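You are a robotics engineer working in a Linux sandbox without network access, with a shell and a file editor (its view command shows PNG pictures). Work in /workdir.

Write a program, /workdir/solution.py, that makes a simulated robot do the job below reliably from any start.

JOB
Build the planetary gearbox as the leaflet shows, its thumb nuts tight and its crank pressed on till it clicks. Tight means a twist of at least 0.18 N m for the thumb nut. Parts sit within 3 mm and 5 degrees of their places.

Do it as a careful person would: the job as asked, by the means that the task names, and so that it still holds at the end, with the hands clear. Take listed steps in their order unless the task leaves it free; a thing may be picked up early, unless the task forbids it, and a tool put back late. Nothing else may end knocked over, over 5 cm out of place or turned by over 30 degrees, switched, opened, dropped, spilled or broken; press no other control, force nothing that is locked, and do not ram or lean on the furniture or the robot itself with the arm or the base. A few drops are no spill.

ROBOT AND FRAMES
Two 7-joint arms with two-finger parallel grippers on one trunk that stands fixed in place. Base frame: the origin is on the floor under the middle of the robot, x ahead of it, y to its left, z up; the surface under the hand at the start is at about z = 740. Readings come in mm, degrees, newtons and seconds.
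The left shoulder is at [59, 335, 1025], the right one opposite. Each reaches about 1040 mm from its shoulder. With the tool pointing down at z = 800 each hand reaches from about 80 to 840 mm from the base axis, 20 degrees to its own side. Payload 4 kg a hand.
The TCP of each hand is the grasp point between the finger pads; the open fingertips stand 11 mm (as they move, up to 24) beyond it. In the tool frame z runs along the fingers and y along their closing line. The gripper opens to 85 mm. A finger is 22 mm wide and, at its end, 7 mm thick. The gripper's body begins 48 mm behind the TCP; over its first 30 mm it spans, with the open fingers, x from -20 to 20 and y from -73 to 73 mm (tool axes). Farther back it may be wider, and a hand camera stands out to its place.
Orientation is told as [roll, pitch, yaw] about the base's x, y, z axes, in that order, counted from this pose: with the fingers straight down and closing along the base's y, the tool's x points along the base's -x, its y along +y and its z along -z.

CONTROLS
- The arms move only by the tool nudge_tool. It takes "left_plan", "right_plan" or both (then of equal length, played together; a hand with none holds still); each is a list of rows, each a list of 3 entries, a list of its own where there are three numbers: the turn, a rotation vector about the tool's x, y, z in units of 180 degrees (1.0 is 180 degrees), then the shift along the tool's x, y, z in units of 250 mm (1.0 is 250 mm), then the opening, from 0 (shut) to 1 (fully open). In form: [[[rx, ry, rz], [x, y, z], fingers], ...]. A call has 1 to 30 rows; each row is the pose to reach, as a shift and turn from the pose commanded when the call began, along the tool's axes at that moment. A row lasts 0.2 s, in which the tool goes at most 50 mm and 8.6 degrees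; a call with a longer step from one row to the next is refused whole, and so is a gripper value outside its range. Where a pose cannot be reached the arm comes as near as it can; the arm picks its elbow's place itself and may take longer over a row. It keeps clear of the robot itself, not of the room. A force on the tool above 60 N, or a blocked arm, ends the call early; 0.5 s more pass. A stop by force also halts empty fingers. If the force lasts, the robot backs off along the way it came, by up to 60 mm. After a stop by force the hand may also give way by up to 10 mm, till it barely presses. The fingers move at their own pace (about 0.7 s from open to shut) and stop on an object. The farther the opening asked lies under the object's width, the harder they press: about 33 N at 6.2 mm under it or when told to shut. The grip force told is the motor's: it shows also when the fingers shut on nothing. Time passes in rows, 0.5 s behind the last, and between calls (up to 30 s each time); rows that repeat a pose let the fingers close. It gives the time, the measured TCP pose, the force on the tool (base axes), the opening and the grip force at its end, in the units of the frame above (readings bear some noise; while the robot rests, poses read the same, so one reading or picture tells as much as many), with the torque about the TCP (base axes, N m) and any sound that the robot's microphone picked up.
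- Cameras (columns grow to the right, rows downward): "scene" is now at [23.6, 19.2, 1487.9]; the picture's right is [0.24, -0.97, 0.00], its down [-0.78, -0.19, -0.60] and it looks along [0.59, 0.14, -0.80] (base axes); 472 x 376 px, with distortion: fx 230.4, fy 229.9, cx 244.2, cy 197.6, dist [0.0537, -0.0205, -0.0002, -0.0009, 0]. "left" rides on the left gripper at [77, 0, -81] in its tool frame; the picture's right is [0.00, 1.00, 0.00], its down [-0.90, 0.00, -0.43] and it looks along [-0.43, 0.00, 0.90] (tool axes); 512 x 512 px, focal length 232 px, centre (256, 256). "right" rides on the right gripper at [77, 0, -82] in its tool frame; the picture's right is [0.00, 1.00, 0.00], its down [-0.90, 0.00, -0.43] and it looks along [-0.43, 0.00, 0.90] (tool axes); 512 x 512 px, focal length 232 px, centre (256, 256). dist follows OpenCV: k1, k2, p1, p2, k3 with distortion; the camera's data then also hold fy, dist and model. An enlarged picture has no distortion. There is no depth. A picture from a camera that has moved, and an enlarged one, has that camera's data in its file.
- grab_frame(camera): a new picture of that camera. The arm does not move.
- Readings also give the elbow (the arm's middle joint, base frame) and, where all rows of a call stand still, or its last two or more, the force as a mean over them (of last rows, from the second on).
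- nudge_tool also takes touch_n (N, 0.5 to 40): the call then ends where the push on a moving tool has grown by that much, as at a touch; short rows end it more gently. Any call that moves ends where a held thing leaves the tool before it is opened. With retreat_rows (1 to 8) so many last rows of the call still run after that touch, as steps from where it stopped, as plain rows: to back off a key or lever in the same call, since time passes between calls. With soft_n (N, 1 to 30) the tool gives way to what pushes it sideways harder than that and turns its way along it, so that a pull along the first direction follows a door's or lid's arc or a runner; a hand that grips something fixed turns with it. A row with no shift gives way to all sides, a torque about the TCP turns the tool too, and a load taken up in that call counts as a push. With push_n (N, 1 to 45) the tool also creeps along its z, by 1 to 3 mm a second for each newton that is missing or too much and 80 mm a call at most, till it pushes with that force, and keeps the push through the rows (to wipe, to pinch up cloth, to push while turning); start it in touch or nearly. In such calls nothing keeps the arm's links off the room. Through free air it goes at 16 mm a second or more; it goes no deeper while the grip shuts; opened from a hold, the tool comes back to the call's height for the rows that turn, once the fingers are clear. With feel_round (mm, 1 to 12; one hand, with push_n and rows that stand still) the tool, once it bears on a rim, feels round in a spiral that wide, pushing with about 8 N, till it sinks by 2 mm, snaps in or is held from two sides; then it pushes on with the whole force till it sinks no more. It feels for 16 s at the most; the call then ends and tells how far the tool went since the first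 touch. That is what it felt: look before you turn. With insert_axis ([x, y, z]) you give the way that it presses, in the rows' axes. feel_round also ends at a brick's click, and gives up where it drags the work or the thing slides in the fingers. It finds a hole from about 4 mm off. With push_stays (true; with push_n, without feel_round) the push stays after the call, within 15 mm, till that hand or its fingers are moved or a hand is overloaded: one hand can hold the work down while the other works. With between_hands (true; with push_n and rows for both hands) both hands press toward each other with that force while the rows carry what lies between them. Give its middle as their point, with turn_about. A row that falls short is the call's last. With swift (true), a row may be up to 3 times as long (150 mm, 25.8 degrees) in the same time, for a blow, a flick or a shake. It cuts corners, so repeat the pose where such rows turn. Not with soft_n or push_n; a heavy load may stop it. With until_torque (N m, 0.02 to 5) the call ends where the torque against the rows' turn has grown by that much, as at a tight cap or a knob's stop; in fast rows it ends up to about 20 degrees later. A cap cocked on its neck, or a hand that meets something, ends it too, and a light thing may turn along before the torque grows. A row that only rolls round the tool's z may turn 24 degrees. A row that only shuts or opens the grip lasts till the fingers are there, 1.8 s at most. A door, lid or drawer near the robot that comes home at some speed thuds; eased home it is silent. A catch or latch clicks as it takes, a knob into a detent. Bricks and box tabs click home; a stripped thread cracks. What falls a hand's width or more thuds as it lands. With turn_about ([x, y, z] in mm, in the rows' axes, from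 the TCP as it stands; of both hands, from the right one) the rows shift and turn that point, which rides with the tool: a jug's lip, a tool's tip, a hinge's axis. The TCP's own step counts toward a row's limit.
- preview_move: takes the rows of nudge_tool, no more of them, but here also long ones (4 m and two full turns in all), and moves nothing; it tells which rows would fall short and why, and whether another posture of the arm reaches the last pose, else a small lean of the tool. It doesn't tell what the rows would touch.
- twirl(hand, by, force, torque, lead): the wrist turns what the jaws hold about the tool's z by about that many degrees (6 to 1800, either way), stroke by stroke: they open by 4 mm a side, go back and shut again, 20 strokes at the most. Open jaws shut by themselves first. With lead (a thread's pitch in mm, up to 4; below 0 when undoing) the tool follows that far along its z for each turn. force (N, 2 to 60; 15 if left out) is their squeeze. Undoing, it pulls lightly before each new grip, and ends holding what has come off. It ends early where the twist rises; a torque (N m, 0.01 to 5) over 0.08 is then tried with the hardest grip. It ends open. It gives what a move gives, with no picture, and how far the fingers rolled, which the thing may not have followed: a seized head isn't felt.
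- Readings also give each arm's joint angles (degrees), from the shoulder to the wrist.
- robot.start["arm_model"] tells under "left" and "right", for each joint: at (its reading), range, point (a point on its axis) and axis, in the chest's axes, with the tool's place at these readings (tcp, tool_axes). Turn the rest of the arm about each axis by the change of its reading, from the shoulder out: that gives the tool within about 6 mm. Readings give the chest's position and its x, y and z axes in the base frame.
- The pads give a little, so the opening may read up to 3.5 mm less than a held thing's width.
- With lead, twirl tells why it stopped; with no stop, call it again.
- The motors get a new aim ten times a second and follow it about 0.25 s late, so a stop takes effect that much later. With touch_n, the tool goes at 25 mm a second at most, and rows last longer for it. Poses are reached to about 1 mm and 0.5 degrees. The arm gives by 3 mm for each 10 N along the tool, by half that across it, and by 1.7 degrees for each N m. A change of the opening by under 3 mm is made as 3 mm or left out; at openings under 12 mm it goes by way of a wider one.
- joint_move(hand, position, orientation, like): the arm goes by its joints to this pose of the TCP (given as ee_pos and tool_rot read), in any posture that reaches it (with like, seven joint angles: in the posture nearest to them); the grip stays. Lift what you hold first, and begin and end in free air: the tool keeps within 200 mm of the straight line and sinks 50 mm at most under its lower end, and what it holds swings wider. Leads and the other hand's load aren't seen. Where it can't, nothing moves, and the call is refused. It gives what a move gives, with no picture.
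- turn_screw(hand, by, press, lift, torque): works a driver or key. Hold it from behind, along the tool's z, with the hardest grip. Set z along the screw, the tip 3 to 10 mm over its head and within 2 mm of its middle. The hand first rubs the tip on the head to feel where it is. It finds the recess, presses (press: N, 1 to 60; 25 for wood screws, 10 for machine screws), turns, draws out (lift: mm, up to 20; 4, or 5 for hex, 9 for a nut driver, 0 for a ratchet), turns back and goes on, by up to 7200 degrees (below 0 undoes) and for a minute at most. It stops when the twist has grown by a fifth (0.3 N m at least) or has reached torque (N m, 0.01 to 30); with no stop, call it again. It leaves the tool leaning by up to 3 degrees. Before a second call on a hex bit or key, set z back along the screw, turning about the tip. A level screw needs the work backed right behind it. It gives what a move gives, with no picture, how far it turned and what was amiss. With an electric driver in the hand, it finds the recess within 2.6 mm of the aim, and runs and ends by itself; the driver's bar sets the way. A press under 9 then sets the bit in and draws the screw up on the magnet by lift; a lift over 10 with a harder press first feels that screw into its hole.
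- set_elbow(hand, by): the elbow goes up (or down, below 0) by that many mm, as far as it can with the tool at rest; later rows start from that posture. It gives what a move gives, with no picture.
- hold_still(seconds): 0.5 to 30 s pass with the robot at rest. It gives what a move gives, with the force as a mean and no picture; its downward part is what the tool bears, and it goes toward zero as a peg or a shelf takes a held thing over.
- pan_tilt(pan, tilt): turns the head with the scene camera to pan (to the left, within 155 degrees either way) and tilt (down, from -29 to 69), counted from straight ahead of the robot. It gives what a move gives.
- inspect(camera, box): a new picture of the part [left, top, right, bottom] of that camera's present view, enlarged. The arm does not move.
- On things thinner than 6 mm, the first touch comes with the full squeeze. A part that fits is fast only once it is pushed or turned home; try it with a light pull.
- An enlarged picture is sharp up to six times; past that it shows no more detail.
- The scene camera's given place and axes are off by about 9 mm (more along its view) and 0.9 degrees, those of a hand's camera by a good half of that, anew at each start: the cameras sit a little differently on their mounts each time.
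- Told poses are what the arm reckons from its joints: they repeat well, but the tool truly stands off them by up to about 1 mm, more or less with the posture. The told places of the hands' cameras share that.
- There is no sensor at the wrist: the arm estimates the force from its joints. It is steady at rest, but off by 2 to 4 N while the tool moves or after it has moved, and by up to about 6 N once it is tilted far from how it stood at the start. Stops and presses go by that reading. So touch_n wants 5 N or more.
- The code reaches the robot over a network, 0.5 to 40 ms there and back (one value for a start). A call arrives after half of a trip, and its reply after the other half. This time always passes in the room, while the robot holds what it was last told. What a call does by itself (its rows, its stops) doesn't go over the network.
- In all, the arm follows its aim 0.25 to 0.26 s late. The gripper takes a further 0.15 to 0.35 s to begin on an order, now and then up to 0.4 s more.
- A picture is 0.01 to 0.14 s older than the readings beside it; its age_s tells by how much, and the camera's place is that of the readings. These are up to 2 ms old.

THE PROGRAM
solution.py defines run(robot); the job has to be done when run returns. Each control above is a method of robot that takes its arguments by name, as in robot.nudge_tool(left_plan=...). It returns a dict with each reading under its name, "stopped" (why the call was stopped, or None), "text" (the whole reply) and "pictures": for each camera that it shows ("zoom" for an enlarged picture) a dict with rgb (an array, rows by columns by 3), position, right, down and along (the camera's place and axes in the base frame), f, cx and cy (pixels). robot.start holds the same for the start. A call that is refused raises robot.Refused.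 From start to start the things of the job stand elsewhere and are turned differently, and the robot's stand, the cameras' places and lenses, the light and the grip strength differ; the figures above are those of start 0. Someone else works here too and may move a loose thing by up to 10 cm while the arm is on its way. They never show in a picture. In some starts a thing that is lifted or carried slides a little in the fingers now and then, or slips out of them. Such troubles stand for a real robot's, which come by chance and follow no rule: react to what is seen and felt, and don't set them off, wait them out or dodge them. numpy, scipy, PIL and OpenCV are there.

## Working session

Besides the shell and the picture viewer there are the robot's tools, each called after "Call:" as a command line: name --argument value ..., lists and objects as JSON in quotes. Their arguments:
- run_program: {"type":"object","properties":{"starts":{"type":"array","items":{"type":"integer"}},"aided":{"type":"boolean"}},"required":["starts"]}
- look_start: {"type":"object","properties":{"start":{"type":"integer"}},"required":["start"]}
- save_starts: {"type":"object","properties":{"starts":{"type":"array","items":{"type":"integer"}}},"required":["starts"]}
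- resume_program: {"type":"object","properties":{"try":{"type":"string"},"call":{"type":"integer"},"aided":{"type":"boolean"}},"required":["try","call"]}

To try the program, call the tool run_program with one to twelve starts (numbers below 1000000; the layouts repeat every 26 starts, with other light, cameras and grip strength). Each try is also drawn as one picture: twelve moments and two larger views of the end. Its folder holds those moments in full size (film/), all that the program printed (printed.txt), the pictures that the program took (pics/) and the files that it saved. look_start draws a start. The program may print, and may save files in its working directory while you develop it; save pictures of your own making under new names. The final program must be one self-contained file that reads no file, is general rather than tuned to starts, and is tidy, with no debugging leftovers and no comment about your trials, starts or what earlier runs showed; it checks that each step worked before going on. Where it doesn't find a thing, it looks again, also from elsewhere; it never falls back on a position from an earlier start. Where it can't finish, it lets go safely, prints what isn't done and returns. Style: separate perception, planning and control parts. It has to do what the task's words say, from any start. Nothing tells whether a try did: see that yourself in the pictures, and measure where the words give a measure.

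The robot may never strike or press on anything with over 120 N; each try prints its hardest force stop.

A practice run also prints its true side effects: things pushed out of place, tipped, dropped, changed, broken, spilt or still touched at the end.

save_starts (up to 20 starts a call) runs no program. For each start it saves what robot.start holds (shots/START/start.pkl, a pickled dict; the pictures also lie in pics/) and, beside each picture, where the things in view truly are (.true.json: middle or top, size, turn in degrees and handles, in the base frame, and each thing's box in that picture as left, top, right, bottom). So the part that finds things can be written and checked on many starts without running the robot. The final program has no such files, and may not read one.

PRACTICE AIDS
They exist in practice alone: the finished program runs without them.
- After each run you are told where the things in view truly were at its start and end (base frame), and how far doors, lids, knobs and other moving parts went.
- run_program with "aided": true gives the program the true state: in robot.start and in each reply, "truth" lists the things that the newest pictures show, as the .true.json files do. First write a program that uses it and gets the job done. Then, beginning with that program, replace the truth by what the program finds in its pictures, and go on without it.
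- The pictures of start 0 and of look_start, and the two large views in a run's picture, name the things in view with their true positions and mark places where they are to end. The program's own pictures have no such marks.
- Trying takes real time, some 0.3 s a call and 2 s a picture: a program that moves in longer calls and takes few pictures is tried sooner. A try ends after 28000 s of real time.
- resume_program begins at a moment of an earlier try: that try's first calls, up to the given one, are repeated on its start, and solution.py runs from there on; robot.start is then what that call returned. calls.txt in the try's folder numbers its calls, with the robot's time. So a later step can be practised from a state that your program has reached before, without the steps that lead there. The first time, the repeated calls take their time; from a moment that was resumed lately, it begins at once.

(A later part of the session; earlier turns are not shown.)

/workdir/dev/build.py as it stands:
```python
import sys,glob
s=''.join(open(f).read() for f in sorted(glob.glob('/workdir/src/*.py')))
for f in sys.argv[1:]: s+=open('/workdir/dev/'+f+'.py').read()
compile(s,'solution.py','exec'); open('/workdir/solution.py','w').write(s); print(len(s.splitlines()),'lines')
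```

```bash
cd /workdir && cat src/f_plan.py
```

```text
# ======================================================================================
# Planning: what lies where, what an arm can reach, grasps and routes
# ======================================================================================

UPPER_ARM, FOREARM = 420.7, 314.4
CRUISE_Z = TABLE_Z + 86.0
ROOM_NEEDED, ROOM_ENOUGH = 1.2, 7.0


def wrist_state(shoulder, tool):
    """With the elbow up: the wrist's distance from the shoulder, its bend, and its roll from mid-range."""
    span = tool.apply([0, 0, -WRIST_LENGTH]) - shoulder
    stretch = float(np.linalg.norm(span))
    along = span / stretch
    upward = UP - along * along[2]
    ahead = (UPPER_ARM ** 2 - FOREARM ** 2 + stretch ** 2) / (2 * stretch)
    elbow = along * ahead + upward / np.linalg.norm(upward) * math.sqrt(max(UPPER_ARM ** 2 - ahead ** 2, 0))
    forearm = (span - elbow) @ tool.R
    return stretch, math.degrees(math.atan2(math.hypot(*forearm[:2]), forearm[2])), bearing_of(forearm)


def reaches(arm, tool):
    stretch, bend, roll = wrist_state(arm.shoulder, tool)
    own_side = tool.apply([0, 0, -WRIST_LENGTH])[1] * np.sign(arm.shoulder[1])
    return 290 <= stretch <= 724 and 15 <= bend <= 110 and abs(roll) <= 152 and own_side > -170


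def straight_way(arm, start, goal, step=45.0, turn_step=8.0):
    """Poses on the straight way to a goal, rolling the wrist through the middle of its range."""
    (facing, tilt), (end_facing, end_tilt) = split_attitude(start.R), split_attitude(goal.R)
    swing = wrap(end_facing - facing)
    roll = wrist_state(arm.shoulder, goal)[2] - wrist_state(arm.shoulder, start)[2]
    swing += 360 * round((roll - swing) / 360)
    count = math.ceil(max(np.linalg.norm(goal.p - start.p) / step, math.hypot(swing, *(end_tilt - tilt)) / turn_step, 1))
    return [Pose(start.p + share * (goal.p - start.p), attitude(facing + share * swing, tilt + share * (end_tilt - tilt)))
            for share in np.arange(1, count + 1) / count]


class Gearbox(Thing):
    """The base with the parts that are on it so far; their poses are in the base's frame."""

    def __init__(self, pose):
        self.fitted = {}
        super().__init__(self.as_kind(), pose)

    def as_kind(self):
        members = [(BASE.shape, Pose())] + [thing.solid for thing in self.fitted.values()]
        return Kind("gearbox", Group(members), "grey", 360, BASE.grips)

    def put(self, step, pose):
        self.fitted[step] = Thing(step.kind, pose)
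        self.kind = self.as_kind()

    def take_off(self, step):
        self.fitted.pop(step, None)
        self.kind = self.as_kind()

    def turn_of(self, kind):
        """How far the carrier or the sun stands turned from how the leaflet shows it."""
        return next((wrap(thing.pose.yaw, kind.period) for thing in self.fitted.values() if thing.kind is kind), 0.0)

    def seat_for(self, step):
        """Where a step's part belongs, as the carrier and the gears stand now."""
        seat, carrier = step.seat, self.turn_of(CARRIER)
        if step.kind in (BUSH, PLANET):
            seat = Pose.upright(turn(UP, carrier) @ seat.p, seat.yaw - 2 * carrier)
        elif step.kind is SUN:
            strays = [wrap(thing.pose.yaw - fitted.seat.yaw + 2 * carrier, PLANET.period)
                      for fitted, thing in self.fitted.items() if thing.kind is PLANET]
            seat = Pose.upright(seat.p, 4 * carrier - np.mean(strays))
        elif step.kind is CRANK:
            seat = Pose.upright(seat.p, self.turn_of(SUN))
        return self.pose @ seat

    def refit(self, picture, others):
        """Sees where the gearbox stands and how its carrier and sun are turned; False if it isn't there."""
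        shape = self.kind.shape
        pose, _ = search_pose(shape, self.pose, picture, shift_grid(4, 0.8), (-1.5, 0, 1.5), others)
        pose, support = fit_pose(shape, pose, [picture], (2, 2, 1, 0.15, 0.15, 2), 1.2, others, about=UP * 40)
        if support < 0.55:
            return False
        self.pose = Pose.upright(pose.apply(UP * 40) - UP * 40, pose.yaw)
        for kinds in ((CARRIER, BUSH, PLANET), (SUN,)):
            turning = [thing for thing in self.fitted.values() if thing.kind in kinds]
            if turning:
                still = [(BASE.shape, pose)] + [(thing.kind.shape, pose @ thing.pose) for thing in self.fitted.values() if thing not in turning]
                turned, _ = fit_pose(Group(thing.solid for thing in turning), pose, [picture], (0, 0, 0, 0, 0, 5), 1.5,
                                     [*still, *others], about=np.zeros(3))
                for thing in turning:
                    thing.pose = Pose.upright((0, 0, 0), wrap(turned.yaw - pose.yaw)) @ thing.pose
        self.kind = self.as_kind()
        return True


class Bench:
    """All that is known of the table: loose parts, the gearbox and the obstacles."""

    def __init__(self):
        self.things, self.gearbox, self.obstacles = [], None, ObstacleMap()

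    @property
    def everything(self):
        return self.things + [self.gearbox] * (self.gearbox is not None)

    def take_in(self, overviews):
        """Adds what the pictures show. Of two sightings of one place, the better one stands."""
        kinds = [self.gearbox.kind if kind is BASE and self.gearbox else kind for kind in KINDS]
        sightings = sorted((thing for view in overviews for thing in view.parts(kinds)), key=lambda thing: -thing.rating)
        kept = []
        for thing in sightings:
            if not any(self.same_place(thing, other) for other in kept):
                kept.append(thing)
        bases = [thing for thing in kept if thing.kind.colours == BASE.colours and thing.rating > 0.5]
        if bases:
            self.gearbox = self.gearbox or Gearbox(bases[0].pose)
            self.gearbox.pose = bases[0].pose
        loose = [thing for thing in kept if thing.kind.colours != BASE.colours]
        self.things = loose + [old for old in self.things if not any(self.same_place(old, thing) for thing in loose)]
        for view in overviews:
            self.obstacles.carve(view, [thing.solid for thing in self.everything if thing.rating > 0.5])

    @staticmethod
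    def same_place(first, second):
        return level_distance(first.middle, second.middle) < 0.6 * (first.kind.radius + second.kind.radius) \
            if first.kind is second.kind else level_distance(first.middle, second.middle) < 12

    def loose(self, kind):
        return [thing for thing in self.things if thing.kind is kind]

    def room(self, points, without=None):
        """The distance from the points to all but the table top and one thing, up to what is enough."""
        room = min(self.obstacles.room(points) - 2, ROOM_ENOUGH)
        for thing in self.everything:
            shape = thing.kind.shape
            near = points[((points - thing.middle) ** 2).sum(1) < (shape.radius + ROOM_ENOUGH) ** 2]
            if thing is not without and len(near):
                room = min(room, float(shape.distance(thing.pose.local(near)).min()))
        return room

    def room_for_hand(self, tools, opening, without=None):
        fingers, body = hand_points(round(opening))
        body = np.vstack([tool.apply(body) for tool in tools])
        points = np.vstack([body] + [tool.apply(fingers) for tool in tools])
        return min(self.room(points[points[:, 2] < TABLE_Z + ObstacleMap.CEILING], without), body[:, 2].min() - TABLE_Z - 6)


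class Grasp:
    """The tool's pose in a part's frame, and the width between the fingers."""

    def __init__(self, tool, width):
        self.tool, self.width = tool, width
        self.opening, self.release = width + 12, width + 7


def closing_lines(grip, pose):
    """The level lines along which the fingers can close on a grip."""
    axis = pose.R[:, 2]
    if grip.closing is None and abs(axis[2]) > 0.94:
        return [heading(bearing_of(pose.R[:, 0]) + angle) for angle in np.arange(7.5, 360, 15)]
    line = np.cross(axis, UP) if grip.closing is None else pose.R @ grip.closing
    return [heading(bearing_of(line)), -heading(bearing_of(line))] if abs(line[2]) < 0.25 else []


def fits_round(kind, tool, width, poses):
    """Whether the fingers keep off the rest of a part, and off the table that it lies on in each of the poses."""
    fingers = tool.apply(hand_points(round(width + 2))[0])
    return all(pose.apply(fingers)[:, 2].min() > pose.apply(kind.shape.points)[:, 2].min() + 1.3 for pose in poses) \
        and kind.shape.distance(fingers).min() > 0.3


def grasps_of(thing, grips, tilt=0.0, tumble=0.0):
    """The deepest grasp for each closing line. The hand is tilted about that line, and may then tumble the part about it."""
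    to_part = thing.pose.inverse()
    for grip in grips:
        holds = [(depth, offset) for depth in np.linspace(grip.depth, 2.2, 4) for offset in (0, 3.5, -3.5, 7, -7)]
        holds = sorted(holds, key=lambda hold: abs(hold[1]) / 3 - hold[0]) if tilt else holds[::5]
        for line in closing_lines(grip, thing.pose):
            along = turn(line, tilt) @ -UP
            axes = np.array([np.cross(line, along), line, along]).T
            poses = [thing.pose, thing.pose.turned(turn(line, tumble))]
            for depth, offset in holds:
                tool = to_part @ Pose(thing.pose.apply(grip.point) - axes @ [offset, 0, fingertip(grip.width) - depth], axes)
                if fits_round(thing.kind, tool, grip.width, poses):
                    yield Grasp(tool, grip.width)
                    break


def hover_for(tool, lowest):
    """The pose behind a tool pose, along its fingers, at which a point now at the given height is at cruising height."""
    return tool.shifted(tool.R[:, 2] * max(CRUISE_Z - lowest, 25.0) / tool.R[2, 2])


def room_to_come(bench, arm, grasp, pose, kind, opening, without=None):
    """The room that the hand has on its way to a part in a pose; below zero if it is out of reach."""
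    tool = pose @ grasp.tool
    hover = hover_for(tool, pose.apply(kind.shape.points)[:, 2].min())
    if not (reaches(arm, tool) and reaches(arm, hover)):
        return -math.inf
    way = [tool] if tool.R[2, 2] < -0.999 else straight_way(arm, hover, tool, step=20)
    return bench.room_for_hand(way, opening, without)


def comfort(arm, tool):
    """A small penalty for a wrist that is rolled far."""
    return abs(wrist_state(arm.shoulder, tool)[2]) / 200


def like_poses(kind, pose):
    """The poses in which a part looks the same."""
    return [pose @ Pose.upright((0, 0, 0), angle) for angle in np.arange(0, 360, kind.period or 15)]


def nearest_like(kind, pose, yaw):
    """The pose in which a part looks the same and which is turned most nearly to a yaw."""
    return Pose.upright(pose.p, yaw + (wrap(pose.yaw - yaw, kind.period) if kind.period else 0))


def best_seating(bench, arm, grasp, step, seat):
    """Of the like poses on a seat, the one that leaves the hand most room; and that room."""
    ranked = []
    for pose in like_poses(step.kind, seat):
        tool = pose.raised(step.lets_go) @ grasp.tool
        if reaches(arm, tool) and reaches(arm, hover_for(tool, pose.p[2] + step.lets_go)):
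            room = bench.room_for_hand([tool], grasp.release)
            ranked.append((room - comfort(arm, tool), room, pose))
    _, room, pose = max(ranked, key=lambda entry: entry[0], default=(0, -math.inf, seat))
    return pose, room


def plan_direct(bench, arm, thing, step):
    """A grasp from straight above with which a standing part can be taken and seated, or None."""
    if thing.pose.lean > 10:
        return None
    kind, ranked, at_seat = thing.kind, [], {}
    for score, grasp in ranked_grasps(bench, arm, thing, grasps_of(thing, kind.grips)):
        alike = grasp if kind.outline_turns else round(bearing_of(grasp.tool.R[:, 1]) % (kind.period or 15))
        if alike not in at_seat:
            at_seat[alike] = best_seating(bench, arm, grasp, step, bench.gearbox.seat_for(step))[1]
        if at_seat[alike] > -5:
            ranked.append((score + 2 * at_seat[alike], grasp))
    return max(ranked, key=lambda entry: entry[0])[1] if ranked else None


def free_poses(bench, thing, axes_list, near):
    """Poses with the given axes on bare table with room round them, beginning near a point."""
    spots = [(x, y) for x in range(330, 660, 40) for y in range(-240, 560, 40)]
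    reach = thing.kind.shape.radius + 32
    patch = np.c_[np.vstack([circle(r, count=24) for r in np.linspace(4, reach, 6)]), np.full(144, TABLE_Z + 5)]
    for spot in sorted(spots, key=lambda spot: level_distance(spot, near)):
        points = patch + [*spot, 0]
        if bench.obstacles.is_bare(points) and bench.room(points, without=thing) > 5:
            yield [thing.kind.resting(axes, spot) for axes in axes_list]


def plan_setting_down(bench, arm, thing, grasp, axes_list, near, spots=12):
    """A free pose that the hand can bring a part to, or None."""
    for poses in itertools.islice(free_poses(bench, thing, axes_list, near), spots):
        for pose in sorted(poses, key=lambda pose: comfort(arm, pose @ grasp.tool)):
            if room_to_come(bench, arm, grasp, pose, thing.kind, grasp.opening, without=thing) > 5:
                return pose
    return None


def all_yaws(axes, yaws=range(0, 360, 30)):
    return [turn(UP, yaw) @ axes for yaw in yaws]


def ranked_grasps(bench, arm, thing, grasps):
    rooms = [(room_to_come(bench, arm, grasp, thing.pose, thing.kind, grasp.opening, without=thing), grasp) for grasp in grasps]
    return sorted(((room - comfort(arm, thing.pose @ grasp.tool), grasp) for room, grasp in rooms if room >= ROOM_NEEDED),
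                  key=lambda entry: -entry[0])


def plan_standing_up(bench, arm, thing, near):
    """A grasp and a free pose that turn a part up to stand, or an upturned one onto its side; or None."""
    lean = thing.pose.lean
    turn_by = lean if lean < 150 else 180 - thing.kind.tumbles[0] if thing.kind.tumbles else None
    if turn_by is None:
        return None
    for share in (0.5, 0.42, 0.58):
        for sign in (1, -1):
            grasps = grasps_of(thing, thing.kind.spare_grips + thing.kind.grips, -sign * share * turn_by, sign * turn_by)
            for _, grasp in ranked_grasps(bench, arm, thing, grasps)[:4]:
                axes = turn((thing.pose @ grasp.tool).R[:, 1], sign * turn_by) @ thing.pose.R
                if abs(Pose(R=axes).lean - (lean - turn_by)) < 12:
                    axes = upright_axes(axes) if lean < 150 else axes
                    pose = plan_setting_down(bench, arm, thing, grasp, all_yaws(axes), near)
                    if pose:
                        return grasp, pose
    return None


def plan_fetching(bench, arms, thing, near):
    """An arm, a grasp and a free pose that bring a part near a point as it lies; or None.

    A lying part ends with its top toward the first arm's shoulder, ready to be stood up.
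    """
    if 10 < thing.pose.lean < 150:
        toward = bearing_of(arms[0].shoulder[:2] - near) - bearing_of(thing.pose.R[:, 2])
        axes_list = all_yaws(thing.pose.R, toward + np.array([0, -25, 25, -50, 50]))
    else:
        axes_list = all_yaws(thing.pose.R)
    options = []
    for tilt in (0, 12, 24, 35, 45):
        for arm in arms:
            grasps = [grasp for sign in {tilt, -tilt} for grasp in grasps_of(thing, thing.kind.grips + thing.kind.spare_grips, sign)]
            options += [(room - tilt / 12, arm, grasp) for room, grasp in ranked_grasps(bench, arm, thing, grasps)[:4]]
        if options and max(option[0] for option in options) > ROOM_ENOUGH - 2 - tilt / 12:
            break
    for _, arm, grasp in sorted(options, key=lambda option: -option[0]):
        pose = plan_setting_down(bench, arm, thing, grasp, axes_list, near)
        if pose:
            return arm, grasp, pose
    return None


def plan_route(bench, arm, goal, load_points):
    """Poses that lead to a goal over or round all that is known; load_points are in the tool's frame."""
    def drawn_in(pose, back, rise):
        inward = (arm.shoulder - pose.p) * [1, 1, 0]
        return pose.shifted(inward / np.linalg.norm(inward) * min(back, max(np.linalg.norm(inward) - 380, 0)) + UP * rise)

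    best = None
    for back, rise in ((0, 0), (30, 45), (120, 45), (220, 90)):
        stops = [arm.pose, goal] if not rise else [arm.pose, drawn_in(arm.pose, back, rise), drawn_in(goal, back, rise), goal]
        way = [pose for start, end in zip(stops, stops[1:]) for pose in straight_way(arm, start, end)]
        room = bench.room_for_hand(way, arm.opening)
        if len(load_points):
            room = min(room, bench.room(np.vstack([pose.apply(load_points) for pose in way])))
        if room > 4:
            return way
        if best is None or room > best[0] + 0.5:
            best = room, way
    return best[1]


def camera_over(arm, point, axes, height, offset=(0.0, 0.0)):
    """The tool pose that holds the camera at a height over a point, offset along the tool's x and y."""
    return Pose(np.asarray(point, float) + UP * height + axes[:, :2] @ offset * [1, 1, 0] - axes @ arm.mount.p, axes)


def plan_view(bench, arm, point, height):
    """A pose from which the camera sees a point from above, or None."""
    outward = bearing_of(point - arm.shoulder)
    for tilt, back in ((15, 0), (5, 0), (25, 0), (25, 70), (40, 40), (40, 130), (45, 220)):
        for facing in (0.0, outward):
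            tool = camera_over(arm, point, attitude(facing, tilt_toward(facing, tilt)), height, (-back, 0))
            if reaches(arm, tool) and bench.room_for_hand([tool], arm.FULL_OPENING) > 5:
                return tool
    return None


def plan_calibration(bench, arm):
    """Standing parts, each with poses from which to see it from many sides; round parts come first."""
    views = ((0, 200, 0, 0), (0, 190, 130, 0), (0, 320, 10, 110), (-115, 200, 20, -70), (-115, 190, 120, 0),
             (115, 200, 20, 70), (115, 190, 120, 0))
    order = (BEARING, PLANET, BUSH, SPACER, NUT, SUN, CARRIER, BRIDGE, RING)
    standing = [thing for thing in bench.things if thing.kind in order and thing.pose.lean < 5 and thing.rating > 0.45]
    for thing in sorted(standing, key=lambda thing: 60 * order.index(thing.kind) + level_distance(thing.middle, arm.shoulder)):
        outward = bearing_of(thing.middle - arm.shoulder)
        tools = [camera_over(arm, thing.pose.p, attitude(outward + swing), height, offset) for swing, height, *offset in views]
        if all(reaches(arm, tool) for tool in tools) and bench.room_for_hand(tools, arm.FULL_OPENING) > 5:
            yield thing, tools
```

```bash
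cd /workdir && cat src/g_control.py src/h_job.py dev/debug.py dev/rec.py
```

```text
# ======================================================================================
# Control: one arm with its gripper and its camera
# ======================================================================================

class Setback(Exception):
    """Something did not go as planned, and can be tried again. The place tells where to look."""

    def __init__(self, message, place=None):
        super().__init__(message)
        self.place = place


class Arm:
    FULL_OPENING = 85.0
    ELBOW_UP = [0, 20, 0, 90, 0, 70, 0]

    def __init__(self, robot, side):
        self.robot, self.side = robot, side
        start = robot.start
        mounting, hinge = np.asarray(start["arm_model"][side]["point"])[:2]
        self.shoulder = start["chest position"] + np.r_[mounting[:2], hinge[2]] @ np.asarray(start["chest axes"])
        self.read(start)
        self.opening, self.load = self.width, None
        self.lens = start["pictures"][side]
        axes = np.array([self.lens["right"], self.lens["down"], self.lens["along"]], float).T
        self.mount = self.pose.inverse() @ Pose(self.lens["position"], Rotation.from_matrix(axes).as_matrix())
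        aside = 50 * np.sign(self.shoulder[1])
        self.rest = Pose(self.shoulder + 340 * heading(aside), attitude(aside))

    def read(self, reply):
        turned = Rotation.from_euler("xyz", reply[self.side + "_tool_rot"], degrees=True).as_matrix()
        self.pose = Pose(reply[self.side + "_ee_pos"], turned @ TOOL_DOWN)
        self.width = float(reply[self.side + "_width"])
        self.reply = reply
        return reply

    def follow(self, poses, **options):
        """Goes through the poses, one a row; returns why it was stopped, or None."""
        for first in range(0, len(poses), 30):
            here = self.pose.inverse()
            fingers = min(self.opening / self.FULL_OPENING, 1.0)
            rows = [[(rotation_vector(step.R) / 180).tolist(), (step.p / 250).tolist(), fingers]
                    for step in (here @ pose for pose in poses[first:first + 30])]
            if self.read(self.robot.nudge_tool(**{self.side + "_plan": rows}, **options))["stopped"]:
                return self.reply["stopped"]
        return None

    def move(self, *goals, step=45.0, **options):
        way = [self.pose]
        for goal in goals:
            way += straight_way(self, way[-1], goal, step)
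        return self.follow(way[1:], **options)

    def feel_toward(self, goal, force=8.0):
        """Moves slowly, and ends at a touch."""
        return self.move(goal, step=4.0, touch_n=force)

    def is_at(self, pose, distance=6.0, angle=2.5):
        return np.linalg.norm(self.pose.p - pose.p) < distance and angle_between(self.pose.R, pose.R) < angle

    def set_fingers(self, opening):
        self.opening = opening
        self.follow([self.pose] * 2)

    def unwind(self, pose):
        """Goes by the joints to a pose, in the posture with the elbow up and the wrist in mid-range."""
        angles = Rotation.from_matrix(pose.R @ TOOL_DOWN).as_euler("xyz", degrees=True)
        self.read(self.robot.joint_move(hand=self.side, position=pose.p.tolist(), orientation=angles.tolist(), like=self.ELBOW_UP))

    @property
    def whole_view(self):
        return Picture(self.lens, self, self.pose, self.width)

    def picture(self, centre, side):
        """An enlarged picture of a square of the camera's view."""
        size = self.whole_view.size
        side = round(np.clip(side, size[0] / 6 + 1, size[0]))
        left, top = np.clip(np.round(centre - side / 2), 0, size - side).astype(int).tolist()
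        reply = self.robot.inspect(camera=self.side, box=[left, top, left + side, top + side])
        return Picture(reply["pictures"]["zoom"], self, self.pose, self.width)

    def picture_of(self, points, margin):
        """An enlarged picture that holds the points, with a margin in mm."""
        view = self.whole_view
        pixels = np.clip(view.project(points), 0, view.size)
        low, high = pixels.min(0), pixels.max(0)
        return self.picture((low + high) / 2, (high - low).max() + 2 * margin / view.pixel_size(points.mean(0)))

    def overview(self, point):
        """A wide picture of the table round a point, kept above the fingers as far as may be."""
        return Overview(self.picture(self.whole_view.project(point) - [0, 63], 300))


# ======================================================================================
# The job
# ======================================================================================

STATIONS = ((420, -210), (720, -210), (570, -50), (420, 130), (720, 130), (570, 290), (720, 450), (420, 450))
FURTHER_STATIONS = ((330, -60), (570, -340), (800, -100), (790, 290), (570, 570), (330, 300))
STAGING = np.array([410.0, 60.0])


class Unfinished(Exception):
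    """The job cannot go on."""


class Builder:
    def __init__(self, robot):
        self.robot = robot
        self.left, self.right = self.arms = Arm(robot, "left"), Arm(robot, "right")
        self.bench = Bench()
        self.working = self.left

    # ---- getting about ----

    def travel(self, arm, goal):
        """Takes a hand to a goal at cruising height, with the other arm out of the way."""
        if arm is not self.working:
            self.travel(self.working, self.working.rest)
            self.working = arm
        load = arm.load.points[::7] if arm.load else []
        stopped = arm.follow(plan_route(self.bench, arm, goal, load))
        self.check_hold(arm)
        if stopped:
            raise Setback(f"the {arm.side} arm was stopped on its way: {stopped}")
        if not arm.is_at(goal, 1.5, 0.8):
            arm.move(goal)
        if not arm.is_at(goal):
            arm.move(arm.pose.raised(max(TABLE_Z + 230 - arm.pose.p[2], 0)))
            arm.unwind(arm.rest)
            raise Setback(f"the {arm.side} arm fell short of its goal")

    def check_hold(self, arm):
        if arm.load and arm.width < arm.held_width - 4:
            load, arm.load = arm.load, None
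            raise Setback(f"the {load.kind.name} slipped out of the fingers", arm.pose.p)

    # ---- looking ----

    def look_over(self, spots, height=370.0):
        """Wide pictures from above the spots, each by the arm that is nearer."""
        views = []
        for spot in spots:
            point = np.array([spot[0], spot[1], TABLE_Z])
            for arm in sorted(self.arms, key=lambda arm: level_distance(point, arm.shoulder)):
                tool = plan_view(self.bench, arm, point, height)
                if tool:
                    arm.opening = arm.FULL_OPENING
                    self.travel(arm, tool)
                    views.append(arm.overview(point))
                    break
        return views

    def calibrate(self, arm):
        for thing, tools in itertools.islice(plan_calibration(self.bench, arm), 4):
            sightings, told = [], arm.mount
            for tool in tools:
                self.travel(arm, tool)
                picture = arm.picture_of(thing.points, 16)
                pose, _ = settle(thing.kind, thing.pose, picture, 14, turns=4)
                pose, support = fit_pose(thing.kind.shape, pose, [picture], (2, 2, 8, 0, 0, 3 if thing.kind.period else 0))
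                if support > 0.6:
                    sightings.append((arm.pose, picture.camera.local(pose.apply(UP * thing.kind.height))))
            if len(sightings) >= 6:
                mount, miss = calibrate_mount(arm, sightings, TABLE_Z + thing.kind.height)
                if miss < 0.6:
                    arm.mount = mount
                    return
        raise Unfinished(f"the {arm.side} camera could not be checked against a part")

    def survey(self):
        for arm in self.arms:
            arm.unwind(arm.rest)
        views = self.look_over(STATIONS)
        self.bench.take_in(views)
        for arm in (self.left, self.right):
            self.calibrate(arm)
        self.bench = Bench()
        self.bench.take_in(views)
        if self.bench.gearbox is None:
            self.bench.take_in(self.look_over(FURTHER_STATIONS))
        if self.bench.gearbox is None:
            raise Unfinished("the base was not found")

    def locate(self, arm, thing):
        """Sees closely where a loose part is."""
        others = [other.solid for other in self.bench.everything
                  if other is not thing and level_distance(other.middle, thing.middle) < other.kind.radius + thing.kind.radius + 40]
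        pose, support = settle(thing.kind, thing.pose, arm.picture_of(thing.points, 7), 5, 8, others)
        if support < 0.55:
            self.bench.things.remove(thing)
            raise Setback(f"the {thing.kind.name} is not where it was", thing.middle)
        thing.pose, thing.rating = pose, 1.0

    def locate_load(self, arm):
        """Sees how the held part sits in the fingers."""
        load = arm.load
        expected = arm.pose @ load.pose
        picture = arm.picture_of(expected.apply(load.kind.shape.points), 5)
        pose, support = fit_held(load.kind, expected, picture)
        if support < 0.55:
            raise Setback(f"the {load.kind.name} is not seen in the fingers")
        load.pose = arm.pose.inverse() @ pose

    def locate_gearbox(self, arm, others=()):
        gearbox = self.bench.gearbox
        picture = arm.picture_of(gearbox.points[gearbox.points[:, 2] > TABLE_Z + PLATE_TOP + 1], 20)
        if arm.load:
            others = [*others, (arm.load.kind.shape, arm.pose @ arm.load.pose)]
        if not gearbox.refit(picture, others):
            raise Setback("the gearbox is not where it was", gearbox.middle)
        return picture

    # ---- handling ----

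    def take(self, arm, thing, grasp):
        arm.opening = grasp.opening
        self.travel(arm, hover_for(thing.pose @ grasp.tool, thing.points[:, 2].min()))
        self.locate(arm, thing)
        tool = thing.pose @ grasp.tool
        hover = hover_for(tool, thing.points[:, 2].min())
        if self.bench.room_for_hand([tool], grasp.opening, without=thing) < 0.5:
            raise Setback(f"there is no room to take the {thing.kind.name} this way")
        short = tool.shifted(-8 * tool.R[:, 2])
        if arm.move(tool.shifted(-0.75 * np.linalg.norm(hover.p - tool.p) * tool.R[:, 2]), short, step=10.0, touch_n=8) \
                or arm.feel_toward(tool):
            arm.move(hover)
            raise Setback(f"the fingers met something at the {thing.kind.name}", thing.middle)
        arm.set_fingers(0.0)
        if not -4 < arm.width - grasp.width < 2.5:
            arm.set_fingers(grasp.opening)
            arm.move(hover)
            self.bench.things.remove(thing)
            raise Setback(f"the fingers missed the {thing.kind.name}", thing.middle)
        held = arm.pose.inverse() @ thing.pose
        held.p[1] = grasp.tool.inverse().p[1]
        arm.load, arm.held_width = Thing(thing.kind, held), arm.width
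        self.bench.things.remove(thing)
        arm.move(hover, step=25.0)
        self.check_hold(arm)

    def let_go(self, arm, opening, hover):
        arm.load = None
        arm.set_fingers(opening)
        arm.move(arm.pose.shifted(arm.pose.R[:, 2] * ((hover.p - arm.pose.p) @ arm.pose.R[:, 2])), step=25.0)

    def set_down(self, arm, pose):
        """Puts the held part on the table."""
        load = arm.load
        tool = pose @ load.pose.inverse()
        hover = hover_for(tool, TABLE_Z)
        self.travel(arm, hover)
        if not arm.move(tool.shifted(-10 * tool.R[:, 2]), step=10.0, touch_n=8):
            arm.feel_toward(tool.raised(-3), 6)
        self.check_hold(arm)
        released = arm.pose @ load.pose
        self.let_go(arm, arm.held_width + 12, hover)
        self.bench.things.append(Thing(load.kind, load.kind.resting(pose.R, released.apply(load.kind.shape.middle))))

    def make_ready(self, step):
        """A part for the step, and a grasp with which the left hand can take it and seat it."""
        bench = self.bench
        for _ in range(6):
            things = sorted(bench.loose(step.kind), key=lambda thing: -thing.rating)
            if not things:
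                raise Setback(f"no {step.kind.name} is in sight")
            things = things[:sum(later.kind is step.kind for later in LEAFLET[LEAFLET.index(step):])]
            things.sort(key=lambda thing: level_distance(thing.middle, self.left.shoulder))
            for thing in things:
                grasp = plan_direct(bench, self.left, thing, step)
                if grasp:
                    return thing, grasp
            for thing in things:
                standing_up = thing.pose.lean > 10 and plan_standing_up(bench, self.left, thing, STAGING)
                plan = (self.left, *standing_up) if standing_up else plan_fetching(bench, self.arms, thing, STAGING)
                if plan:
                    arm, grasp, pose = plan
                    self.take(arm, thing, grasp)
                    self.set_down(arm, pose)
                    break
            else:
                raise Setback(f"there is no way to take the {step.kind.name}", things[0].middle)
        raise Setback(f"the {step.kind.name} could not be made ready")

    # ---- the steps ----

    def lower_onto_seat(self, step, grasp):
        """Brings the held part down on its seat; returns the pose that it has there and the hand's hover."""
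        arm, gearbox = self.left, self.bench.gearbox
        actual = Grasp(arm.load.pose.inverse(), grasp.width)
        pose, _ = best_seating(self.bench, arm, actual, step, gearbox.seat_for(step))
        self.travel(arm, hover_for(pose @ actual.tool, pose.p[2]))
        self.locate_load(arm)
        self.locate_gearbox(arm)
        held = arm.pose @ arm.load.pose
        pose = nearest_like(step.kind, gearbox.seat_for(step), held.yaw)
        tool = pose @ arm.load.pose.inverse()
        hover = hover_for(tool, pose.p[2])
        entry = gearbox.pose.p[2] + step.entry - pose.p[2]
        stopped = arm.move(tool.raised(min(entry + 10, hover.p[2] - tool.p[2] - 2)), tool.raised(entry + 3), step=10.0, touch_n=8)
        if not stopped:
            arm.feel_toward(tool.raised(-2.5 if not step.lets_go else step.lets_go))
        self.check_hold(arm)
        return tool, hover

    def fit(self, step):
        arm, gearbox = self.left, self.bench.gearbox
        thing, grasp = self.make_ready(step)
        self.take(arm, thing, grasp)
        tool, hover = self.lower_onto_seat(step, grasp)
        above = arm.pose.p[2] - tool.p[2]
        print(step.label, "above", round(above, 2), "lateral", (arm.pose.p - tool.p)[:2].round(2))
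        pose = gearbox.pose.inverse() @ tool @ arm.load.pose
        if step.kind is NUT:
            self.tighten(arm)
        self.let_go(arm, grasp.release, hover)
        picture = self.locate_gearbox(arm, [(step.kind.shape, gearbox.pose @ pose)])
        seen, support = fit_pose(step.kind.shape, gearbox.pose @ pose, [picture], (0.3, 0.3, 3, 1, 1, 5 if step.kind.period else 0), 2.0, [gearbox.solid])
        seen = gearbox.pose.inverse() @ seen
        print("   seen", (seen.p - pose.p).round(2), round(wrap(seen.yaw - pose.yaw), 1), round(seen.lean, 1), round(support, 2))
        gearbox.put(step, Pose.upright(pose.p, seen.yaw))

    def tighten(self, arm):
        for _ in range(3):
            arm.read(self.robot.twirl(hand=arm.side, by=1800, lead=1.0, torque=0.3))
            print(arm.reply["text"][:700])
            if arm.reply["stopped"]:
                break

    def build(self):
        self.survey()
        for step in LEAFLET:
            for attempt in range(3):
                try:
                    self.fit(step)
                    break
                except Setback as setback:
                    print(f"{step.label}: {setback}")
                    if self.left.load or self.right.load:
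                        raise Unfinished("holding")
                    self.bench.take_in(self.look_over([setback.place] if setback.place is not None else STATIONS, 300))
            else:
                raise Unfinished(step.label)


def run(robot):
    builder = Builder(robot)
    try:
        builder.build()
    except Unfinished as reason:
        print(f"Not done: {reason}")


# ---------------- dev only ----------------
import pickle, time, traceback
np.set_printoptions(precision=2, suppress=True, linewidth=170)
LOG=open('log.txt','w'); REC=[]
def log(*a): print(*a,file=LOG); LOG.flush()
def _pose(p): return f'{p.p.round(2)} yaw {p.yaw:.1f} lean {p.lean:.1f}'
def _wrap(obj,name,after):
    old=getattr(obj,name) if not isinstance(obj,dict) else obj[name]
    def new(*a,**k):
        r=old(*a,**k); after(r,*a,**k); return r
    if isinstance(obj,dict): obj[name]=new
    else: setattr(obj,name,new)
G=globals(); CALLS=[0]; STEP=['']
def _read(r,arm,reply):
    if reply.get('stopped') or 'sound' in reply.get('text','').lower():
        log('     stop',reply.get('stopped'),arm.pose.p,reply.get(arm.side+'_contact_force'),'w',arm.width,{k:v for k,v in reply.items() if 'sound' in k or 'heard' in k})
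_wrap(Arm,'read',_read)
def _pic(p,arm,*a):
    CALLS[0]+=1; p.number=len(REC)
    g=BUILDER[0].bench.gearbox
    REC.append(dict(step=STEP[0],side=arm.side,jpg=cv2.imencode('.png',p.rgb)[1],f=p.f,centre=p.centre,tool=(p.tool.p,p.tool.R),opening=p.opening,mount=(arm.mount.p,arm.mount.R),
        load=arm.load and (arm.load.kind.name,arm.load.pose.p,arm.load.pose.R),clock=arm.reply['clock'],
        gearbox=g and (g.pose.p,g.pose.R,[(s.label,t.pose.p,t.pose.R) for s,t in g.fitted.items()]),fits=[]))
_wrap(Arm,'picture',_pic)
def _name(shape): return next((k.name for k in KINDS if k.shape is shape),'group')
QUIET=[0]
def _fit(r,shape,pose,pics,spread,*a,**k):
    if QUIET[0]: return
    REC[pics[0].number]['fits'].append((_name(shape),r[0].p,r[0].R,r[1]))
    log(f'   fit #{pics[0].number} {_name(shape)} {_pose(r[0])} sup {r[1]:.2f} d {(r[0].p-pose.p).round(2)} {rotation_vector(r[0].R@pose.R.T).round(1)}')
_wrap(G,'fit_pose',_fit)
_ti=Bench.take_in
def take_in(self,views):
    QUIET[0]=1; _ti(self,views); QUIET[0]=0
    log('  bench:','; '.join(f'{t.kind.name} {t.middle[0]:.0f},{t.middle[1]:.0f} l{t.pose.lean:.0f} r{t.rating:.2f}' for t in sorted(self.everything,key=lambda t:t.kind.name)))
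Bench.take_in=take_in
_wrap(G,'calibrate_mount',lambda r,arm,s,h: log('  cal',arm.side,len(s),r[0].p-arm.mount.p,rotation_vector(arm.mount.R.T@r[0].R),'miss',round(r[1],2)))
def _before(cls,name,f):
    old=getattr(cls,name)
    def new(*a,**k): f(*a,**k); return old(*a,**k)
    setattr(cls,name,new)
def _step(b,step): STEP[0]=step.label; log('STEP',step.label,'clock',b.left.reply['clock'],'cpu',round(time.process_time()))
_before(Builder,'fit',_step)
_before(Builder,'take',lambda b,arm,t,g: log(f'  take {arm.side} {t.kind.name} {_pose(t.pose)} tilt {180-(t.pose@g.tool).lean:.0f} wrist',np.round(wrist_state(arm.shoulder,t.pose@g.tool))))
_before(Builder,'set_down',lambda b,arm,p: log(f'  set down {_pose(p)} wrist',np.round(wrist_state(arm.shoulder,p@arm.load.pose.inverse()))))
_wrap(Arm,'set_fingers',lambda r,arm,o: log(f'     fingers {o:.0f} -> {arm.width} at {arm.pose.p} force',arm.reply[arm.side+'_contact_force']))
BUILDER=[None]
_wrap(Builder,'__init__',lambda r,b,robot: BUILDER.__setitem__(0,b))
_print=print
def print(*a,**k):
    if 'file' not in k: _print(*a,file=LOG)
    _print(*a,**k)
_run=run
def run(robot):
    try: _run(robot)
    except Exception: print(traceback.format_exc()[-1200:])
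    finally:
        pickle.dump(REC,open('rec.pkl','wb')); log('END cpu',round(time.process_time())); LOG.close()
import sys,glob,pickle
for f in sorted(glob.glob('/workdir/src/[a-f]*.py')): exec(open(f).read())
np.set_printoptions(precision=2,suppress=True,linewidth=170)
KN={k.name:k for k in KINDS}; SN={s.label:s for s in LEAFLET}
class A: pass
def rundir(r): return sorted(glob.glob(f'/workdir/runs/{r}*'))[0]
def records(r): return pickle.load(open(rundir(r)+'/rec.pkl','rb'))
def pic(d,mount=None):
    a=A(); a.mount=Pose(*(mount or d['mount'])); a.side=d['side']
    return Picture(dict(rgb=cv2.imdecode(d['jpg'],1),f=d['f'],cx=d['centre'][0]+.5,cy=d['centre'][1]+.5),a,Pose(*d['tool']),d['opening'])
def gearbox(d):
    g=Gearbox(Pose(*d['gearbox'][:2]))
    for l,p,R in d['gearbox'][2]: g.fitted[SN[l]]=Thing(SN[l].kind,Pose(p,R))
    g.kind=g.as_kind(); return g
def draw(p,solids,size=512,others=()):
    im=cv2.resize(p.rgb[:,:,::-1],(size,size),interpolation=cv2.INTER_CUBIC); s=size/512
    for (sh,po),col in zip(solids,[(0,255,0),(255,0,255),(0,255,255)]*9):
        for u,v in (Trace(sh,po,p,others).pixels+.5)*s-.5: cv2.circle(im,(int(u*16),int(v*16)),9,col,-1,cv2.LINE_AA,4)
    return im
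def sheet(ims,cols):
    while len(ims)%cols: ims.append(ims[0]*0)
    cv2.imwrite('/workdir/pics/sheet.png',np.vstack([np.hstack(ims[i:i+cols]) for i in range(0,len(ims),cols)]))
def numbers(t):
    out=[]
    for a in t.split(','):
        b=a.split('-'); out+=range(int(b[0]),int(b[-1])+1)
    return out
if __name__=='__main__':
    R=records(sys.argv[1]); ims=[]; size=int(sys.argv[4]) if len(sys.argv)>4 else 400
    for i in numbers(sys.argv[2]):
        if i>=len(R): break
        d=R[i]; last={}
        for n,p,M,s in d['fits']:
            if n!='group' or n not in last: last[n]=Pose(p,M)
        so=[(gearbox(d).kind.shape if n=='group' else KN[n].shape,po) for n,po in last.items()] if len(sys.argv)<6 else []
        im=draw(pic(d),so,size); cv2.putText(im,f"{i} {d['step']}",(4,16),0,.55,(0,255,255),1); ims.append(im)
    sheet(ims,int(sys.argv[3]) if len(sys.argv)>3 else 4)
```

```bash
cd /workdir && sed -i 's/^STATIONS = .*/STATIONS = ((420, -210), (720, -210), (570, -50), (400, 130), (570, 130), (740, 130), (570, 290), (720, 450), (420, 450))/' src/h_job.py && python3 dev/build.py debug && wc -l solution.py
```

```text
1728 lines
1728 solution.py
```

Call:
run_program --starts '[11]'

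```text
start 11: the program ran to its end; ended at 1607 s after 489 calls; force stops 0; side effects: none; picture: runs/012_start11/film.png
truly, at the start (base frame, mm): gearbox base middle [646.0, 133.0, 772.0], turned -80.0 degrees; large bearing middle [511.0, 173.0, 744.0], turned 68.0 degrees; large bearing middle [655.0, 10.0, 744.0], turned -173.0 degrees; planet carrier middle [602.0, 520.0, 758.0], turned 92.0 degrees; brass bush middle [711.0, -29.0, 751.0], turned 179.0 degrees; planet gear middle [527.0, -141.0, 750.0], turned -132.0 degrees; brass bush middle [467.0, -142.0, 751.0], turned -145.0 degrees; planet gear middle [752.0, -173.0, 750.0], turned 126.0 degrees; brass bush middle [773.0, 178.0, 751.0], turned -148.0 degrees; planet gear middle [694.0, -275.0, 750.0], turned -44.0 degrees; sun gear middle [486.0, 99.0, 764.0], turned 178.0 degrees; ring gear middle [601.0, 350.0, 754.0], turned -98.0 degrees; spacer middle [669.0, -52.0, 746.0], turned -21.0 degrees; spacer middle [460.0, 187.0, 746.0], turned 52.0 degrees; spacer middle [689.0, -213.0, 746.0], turned 63.0 degrees; top bridge middle [786.0, 330.0, 744.0], turned -70.0 degrees
truly, at the end (base frame, mm): gearbox base middle [645.0, 133.0, 772.0], turned -80.0 degrees; large bearing middle [637.0, 131.0, 754.0], turned 79.0 degrees; large bearing middle [637.0, 131.0, 797.0], turned -162.0 degrees; planet carrier middle [642.0, 125.0, 769.0], turned 39.0 degrees; brass bush middle [608.0, 126.0, 774.0], turned -141.0 degrees; planet gear middle [656.0, 108.0, 775.0], turned -124.0 degrees; brass bush middle [656.0, 107.0, 774.0], turned -117.0 degrees; planet gear middle [648.0, 159.0, 775.0], turned -125.0 degrees; brass bush middle [648.0, 159.0, 774.0], turned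 -146.0 degrees; planet gear middle [608.0, 126.0, 775.0], turned -5.0 degrees; sun gear middle [637.0, 131.0, 787.0], turned -141.0 degrees; ring gear middle [635.0, 124.0, 763.0], turned 160.0 degrees; spacer middle [598.0, 179.0, 783.0], turned 36.0 degrees; spacer middle [699.0, 142.0, 783.0], turned 63.0 degrees; spacer middle [616.0, 73.0, 783.0], turned 103.0 degrees; top bridge middle [653.0, 134.0, 793.0], turned -80.0 degrees
oint angles: [13.6, 12.0, 76.3, 105.9, -12.2, 71.4, 16.2]
right_elbow: [154.1, -317.9, 1434.9]
chest position: [-0.0, 0.1, 1024.8]
chest axes:
   seen [-0.93 -0.15 -0.07] 4.0 1.5 0.82
thumb nut 3 above 7.01 lateral [ 0.3  -0.23]
clock: 1376.3
left_ee_pos: [615.8, 73.6, 829.0]
left_tool_rot: [0.6, 0.0, -26.9]
left_contact_force: [1.6, 1.3, 1.6]
left_mean force: [1.39, 1.17, 1.59]
left_torque: [-0.16, 0.2, -0.13]
left_width: 38.4
left_finger_force: 0.0
left_joint angles: [7.1, 59.2, -42.3, 64.0, 38.7, 69.9, 159.4]
left_elbow: [416.9, 291.9, 1244.0]
right_ee_pos: [279.6, -590.4, 1025.2]
right_tool_rot: [0.0, -0.2, 129.9]
right_contact_force: [-0.7, -1.1, -1.0]
right_mean force: [-0.64, -1.11, -1.08]
right_torque: [0.06, 0.16, 0.05]
right_width: 38.4
right_finger_force: 0.1
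right_joint angles: [14.4, 14.2, 79.6, 105.5, -14.6, 72.5, 19.3]
right_elbow: [168.9, -312.9, 1430.9]
chest position: [-0.0, 0.1, 1024.8]
chest axes
clock: 1436.1
left_ee_pos: [615.9, 73.5, 828.5]
left_tool_rot: [0.0, -0.4, -26.7]
left_contact_force: [1.7, 2.3, 1.4]
left_mean force: [1.74, 2.21, 1.52]
left_torque: [-0.23, 0.19, -0.15]
left_width: 38.4
left_finger_force: 0.1
left_joint angles: [6.7, 59.0, -42.3, 64.6, 38.2, 69.0, 159.5]
left_elbow: [417.0, 294.9, 1245.0]
right_ee_pos: [279.5, -590.4, 1025.2]
right_tool_rot: [0.0, -0.1, 129.9]
right_contact_force: [0.6, -0.1, -1.8]
right_mean force: [0.63, -0.2, -1.81]
right_torque: [0.07, 0.21, 0.09]
right_width: 38.4
right_finger_force: 0.1
right_joint angles: [14.3, 14.2, 79.5, 105.5, -14.5, 72.5, 19.2]
right_elbow: [168.1, -313.0, 1431.1]
chest position: [-0.0, 0.1, 1024.8]
chest axes:
clock: 1502.4
left_ee_pos: [615.5, 72.9, 827.2]
left_tool_rot: [-0.5, 0.3, 132.2]
left_contact_force: [0.9, 2.1, 0.2]
left_mean force: [0.76, 2.32, 0.12]
left_torque: [-0.24, 0.08, -0.08]
left_width: 38.4
left_finger_force: 0.0
left_joint angles: [21.7, 52.3, -6.8, 65.7, 6.5, 61.8, 18.9]
left_elbow: [371.1, 212.1, 1283.0]
right_ee_pos: [279.6, -590.4, 1025.2]
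right_tool_rot: [0.0, -0.1, 129.9]
right_contact_force: [0.0, -1.0, -1.2]
right_mean force: [0.04, -0.9, -1.23]
right_torque: [0.16, 0.12, -0.01]
right_width: 38.4
right_finger_force: 0.0
right_joint angles: [14.3, 14.1, 79.4, 105.5, -14.5, 72.5, 19.1]
right_elbow: [168.1, -313.0, 1431.1]
chest position: [-0.0, 0.1, 1024.8]
chest axes: 
   seen [ 0.03 -0.12  0.75] 3.5 2.6 0.74
crank: the crank is not where it was
crank: the crank is not where it was
crank: the crank is not where it was
Not done: crank
```

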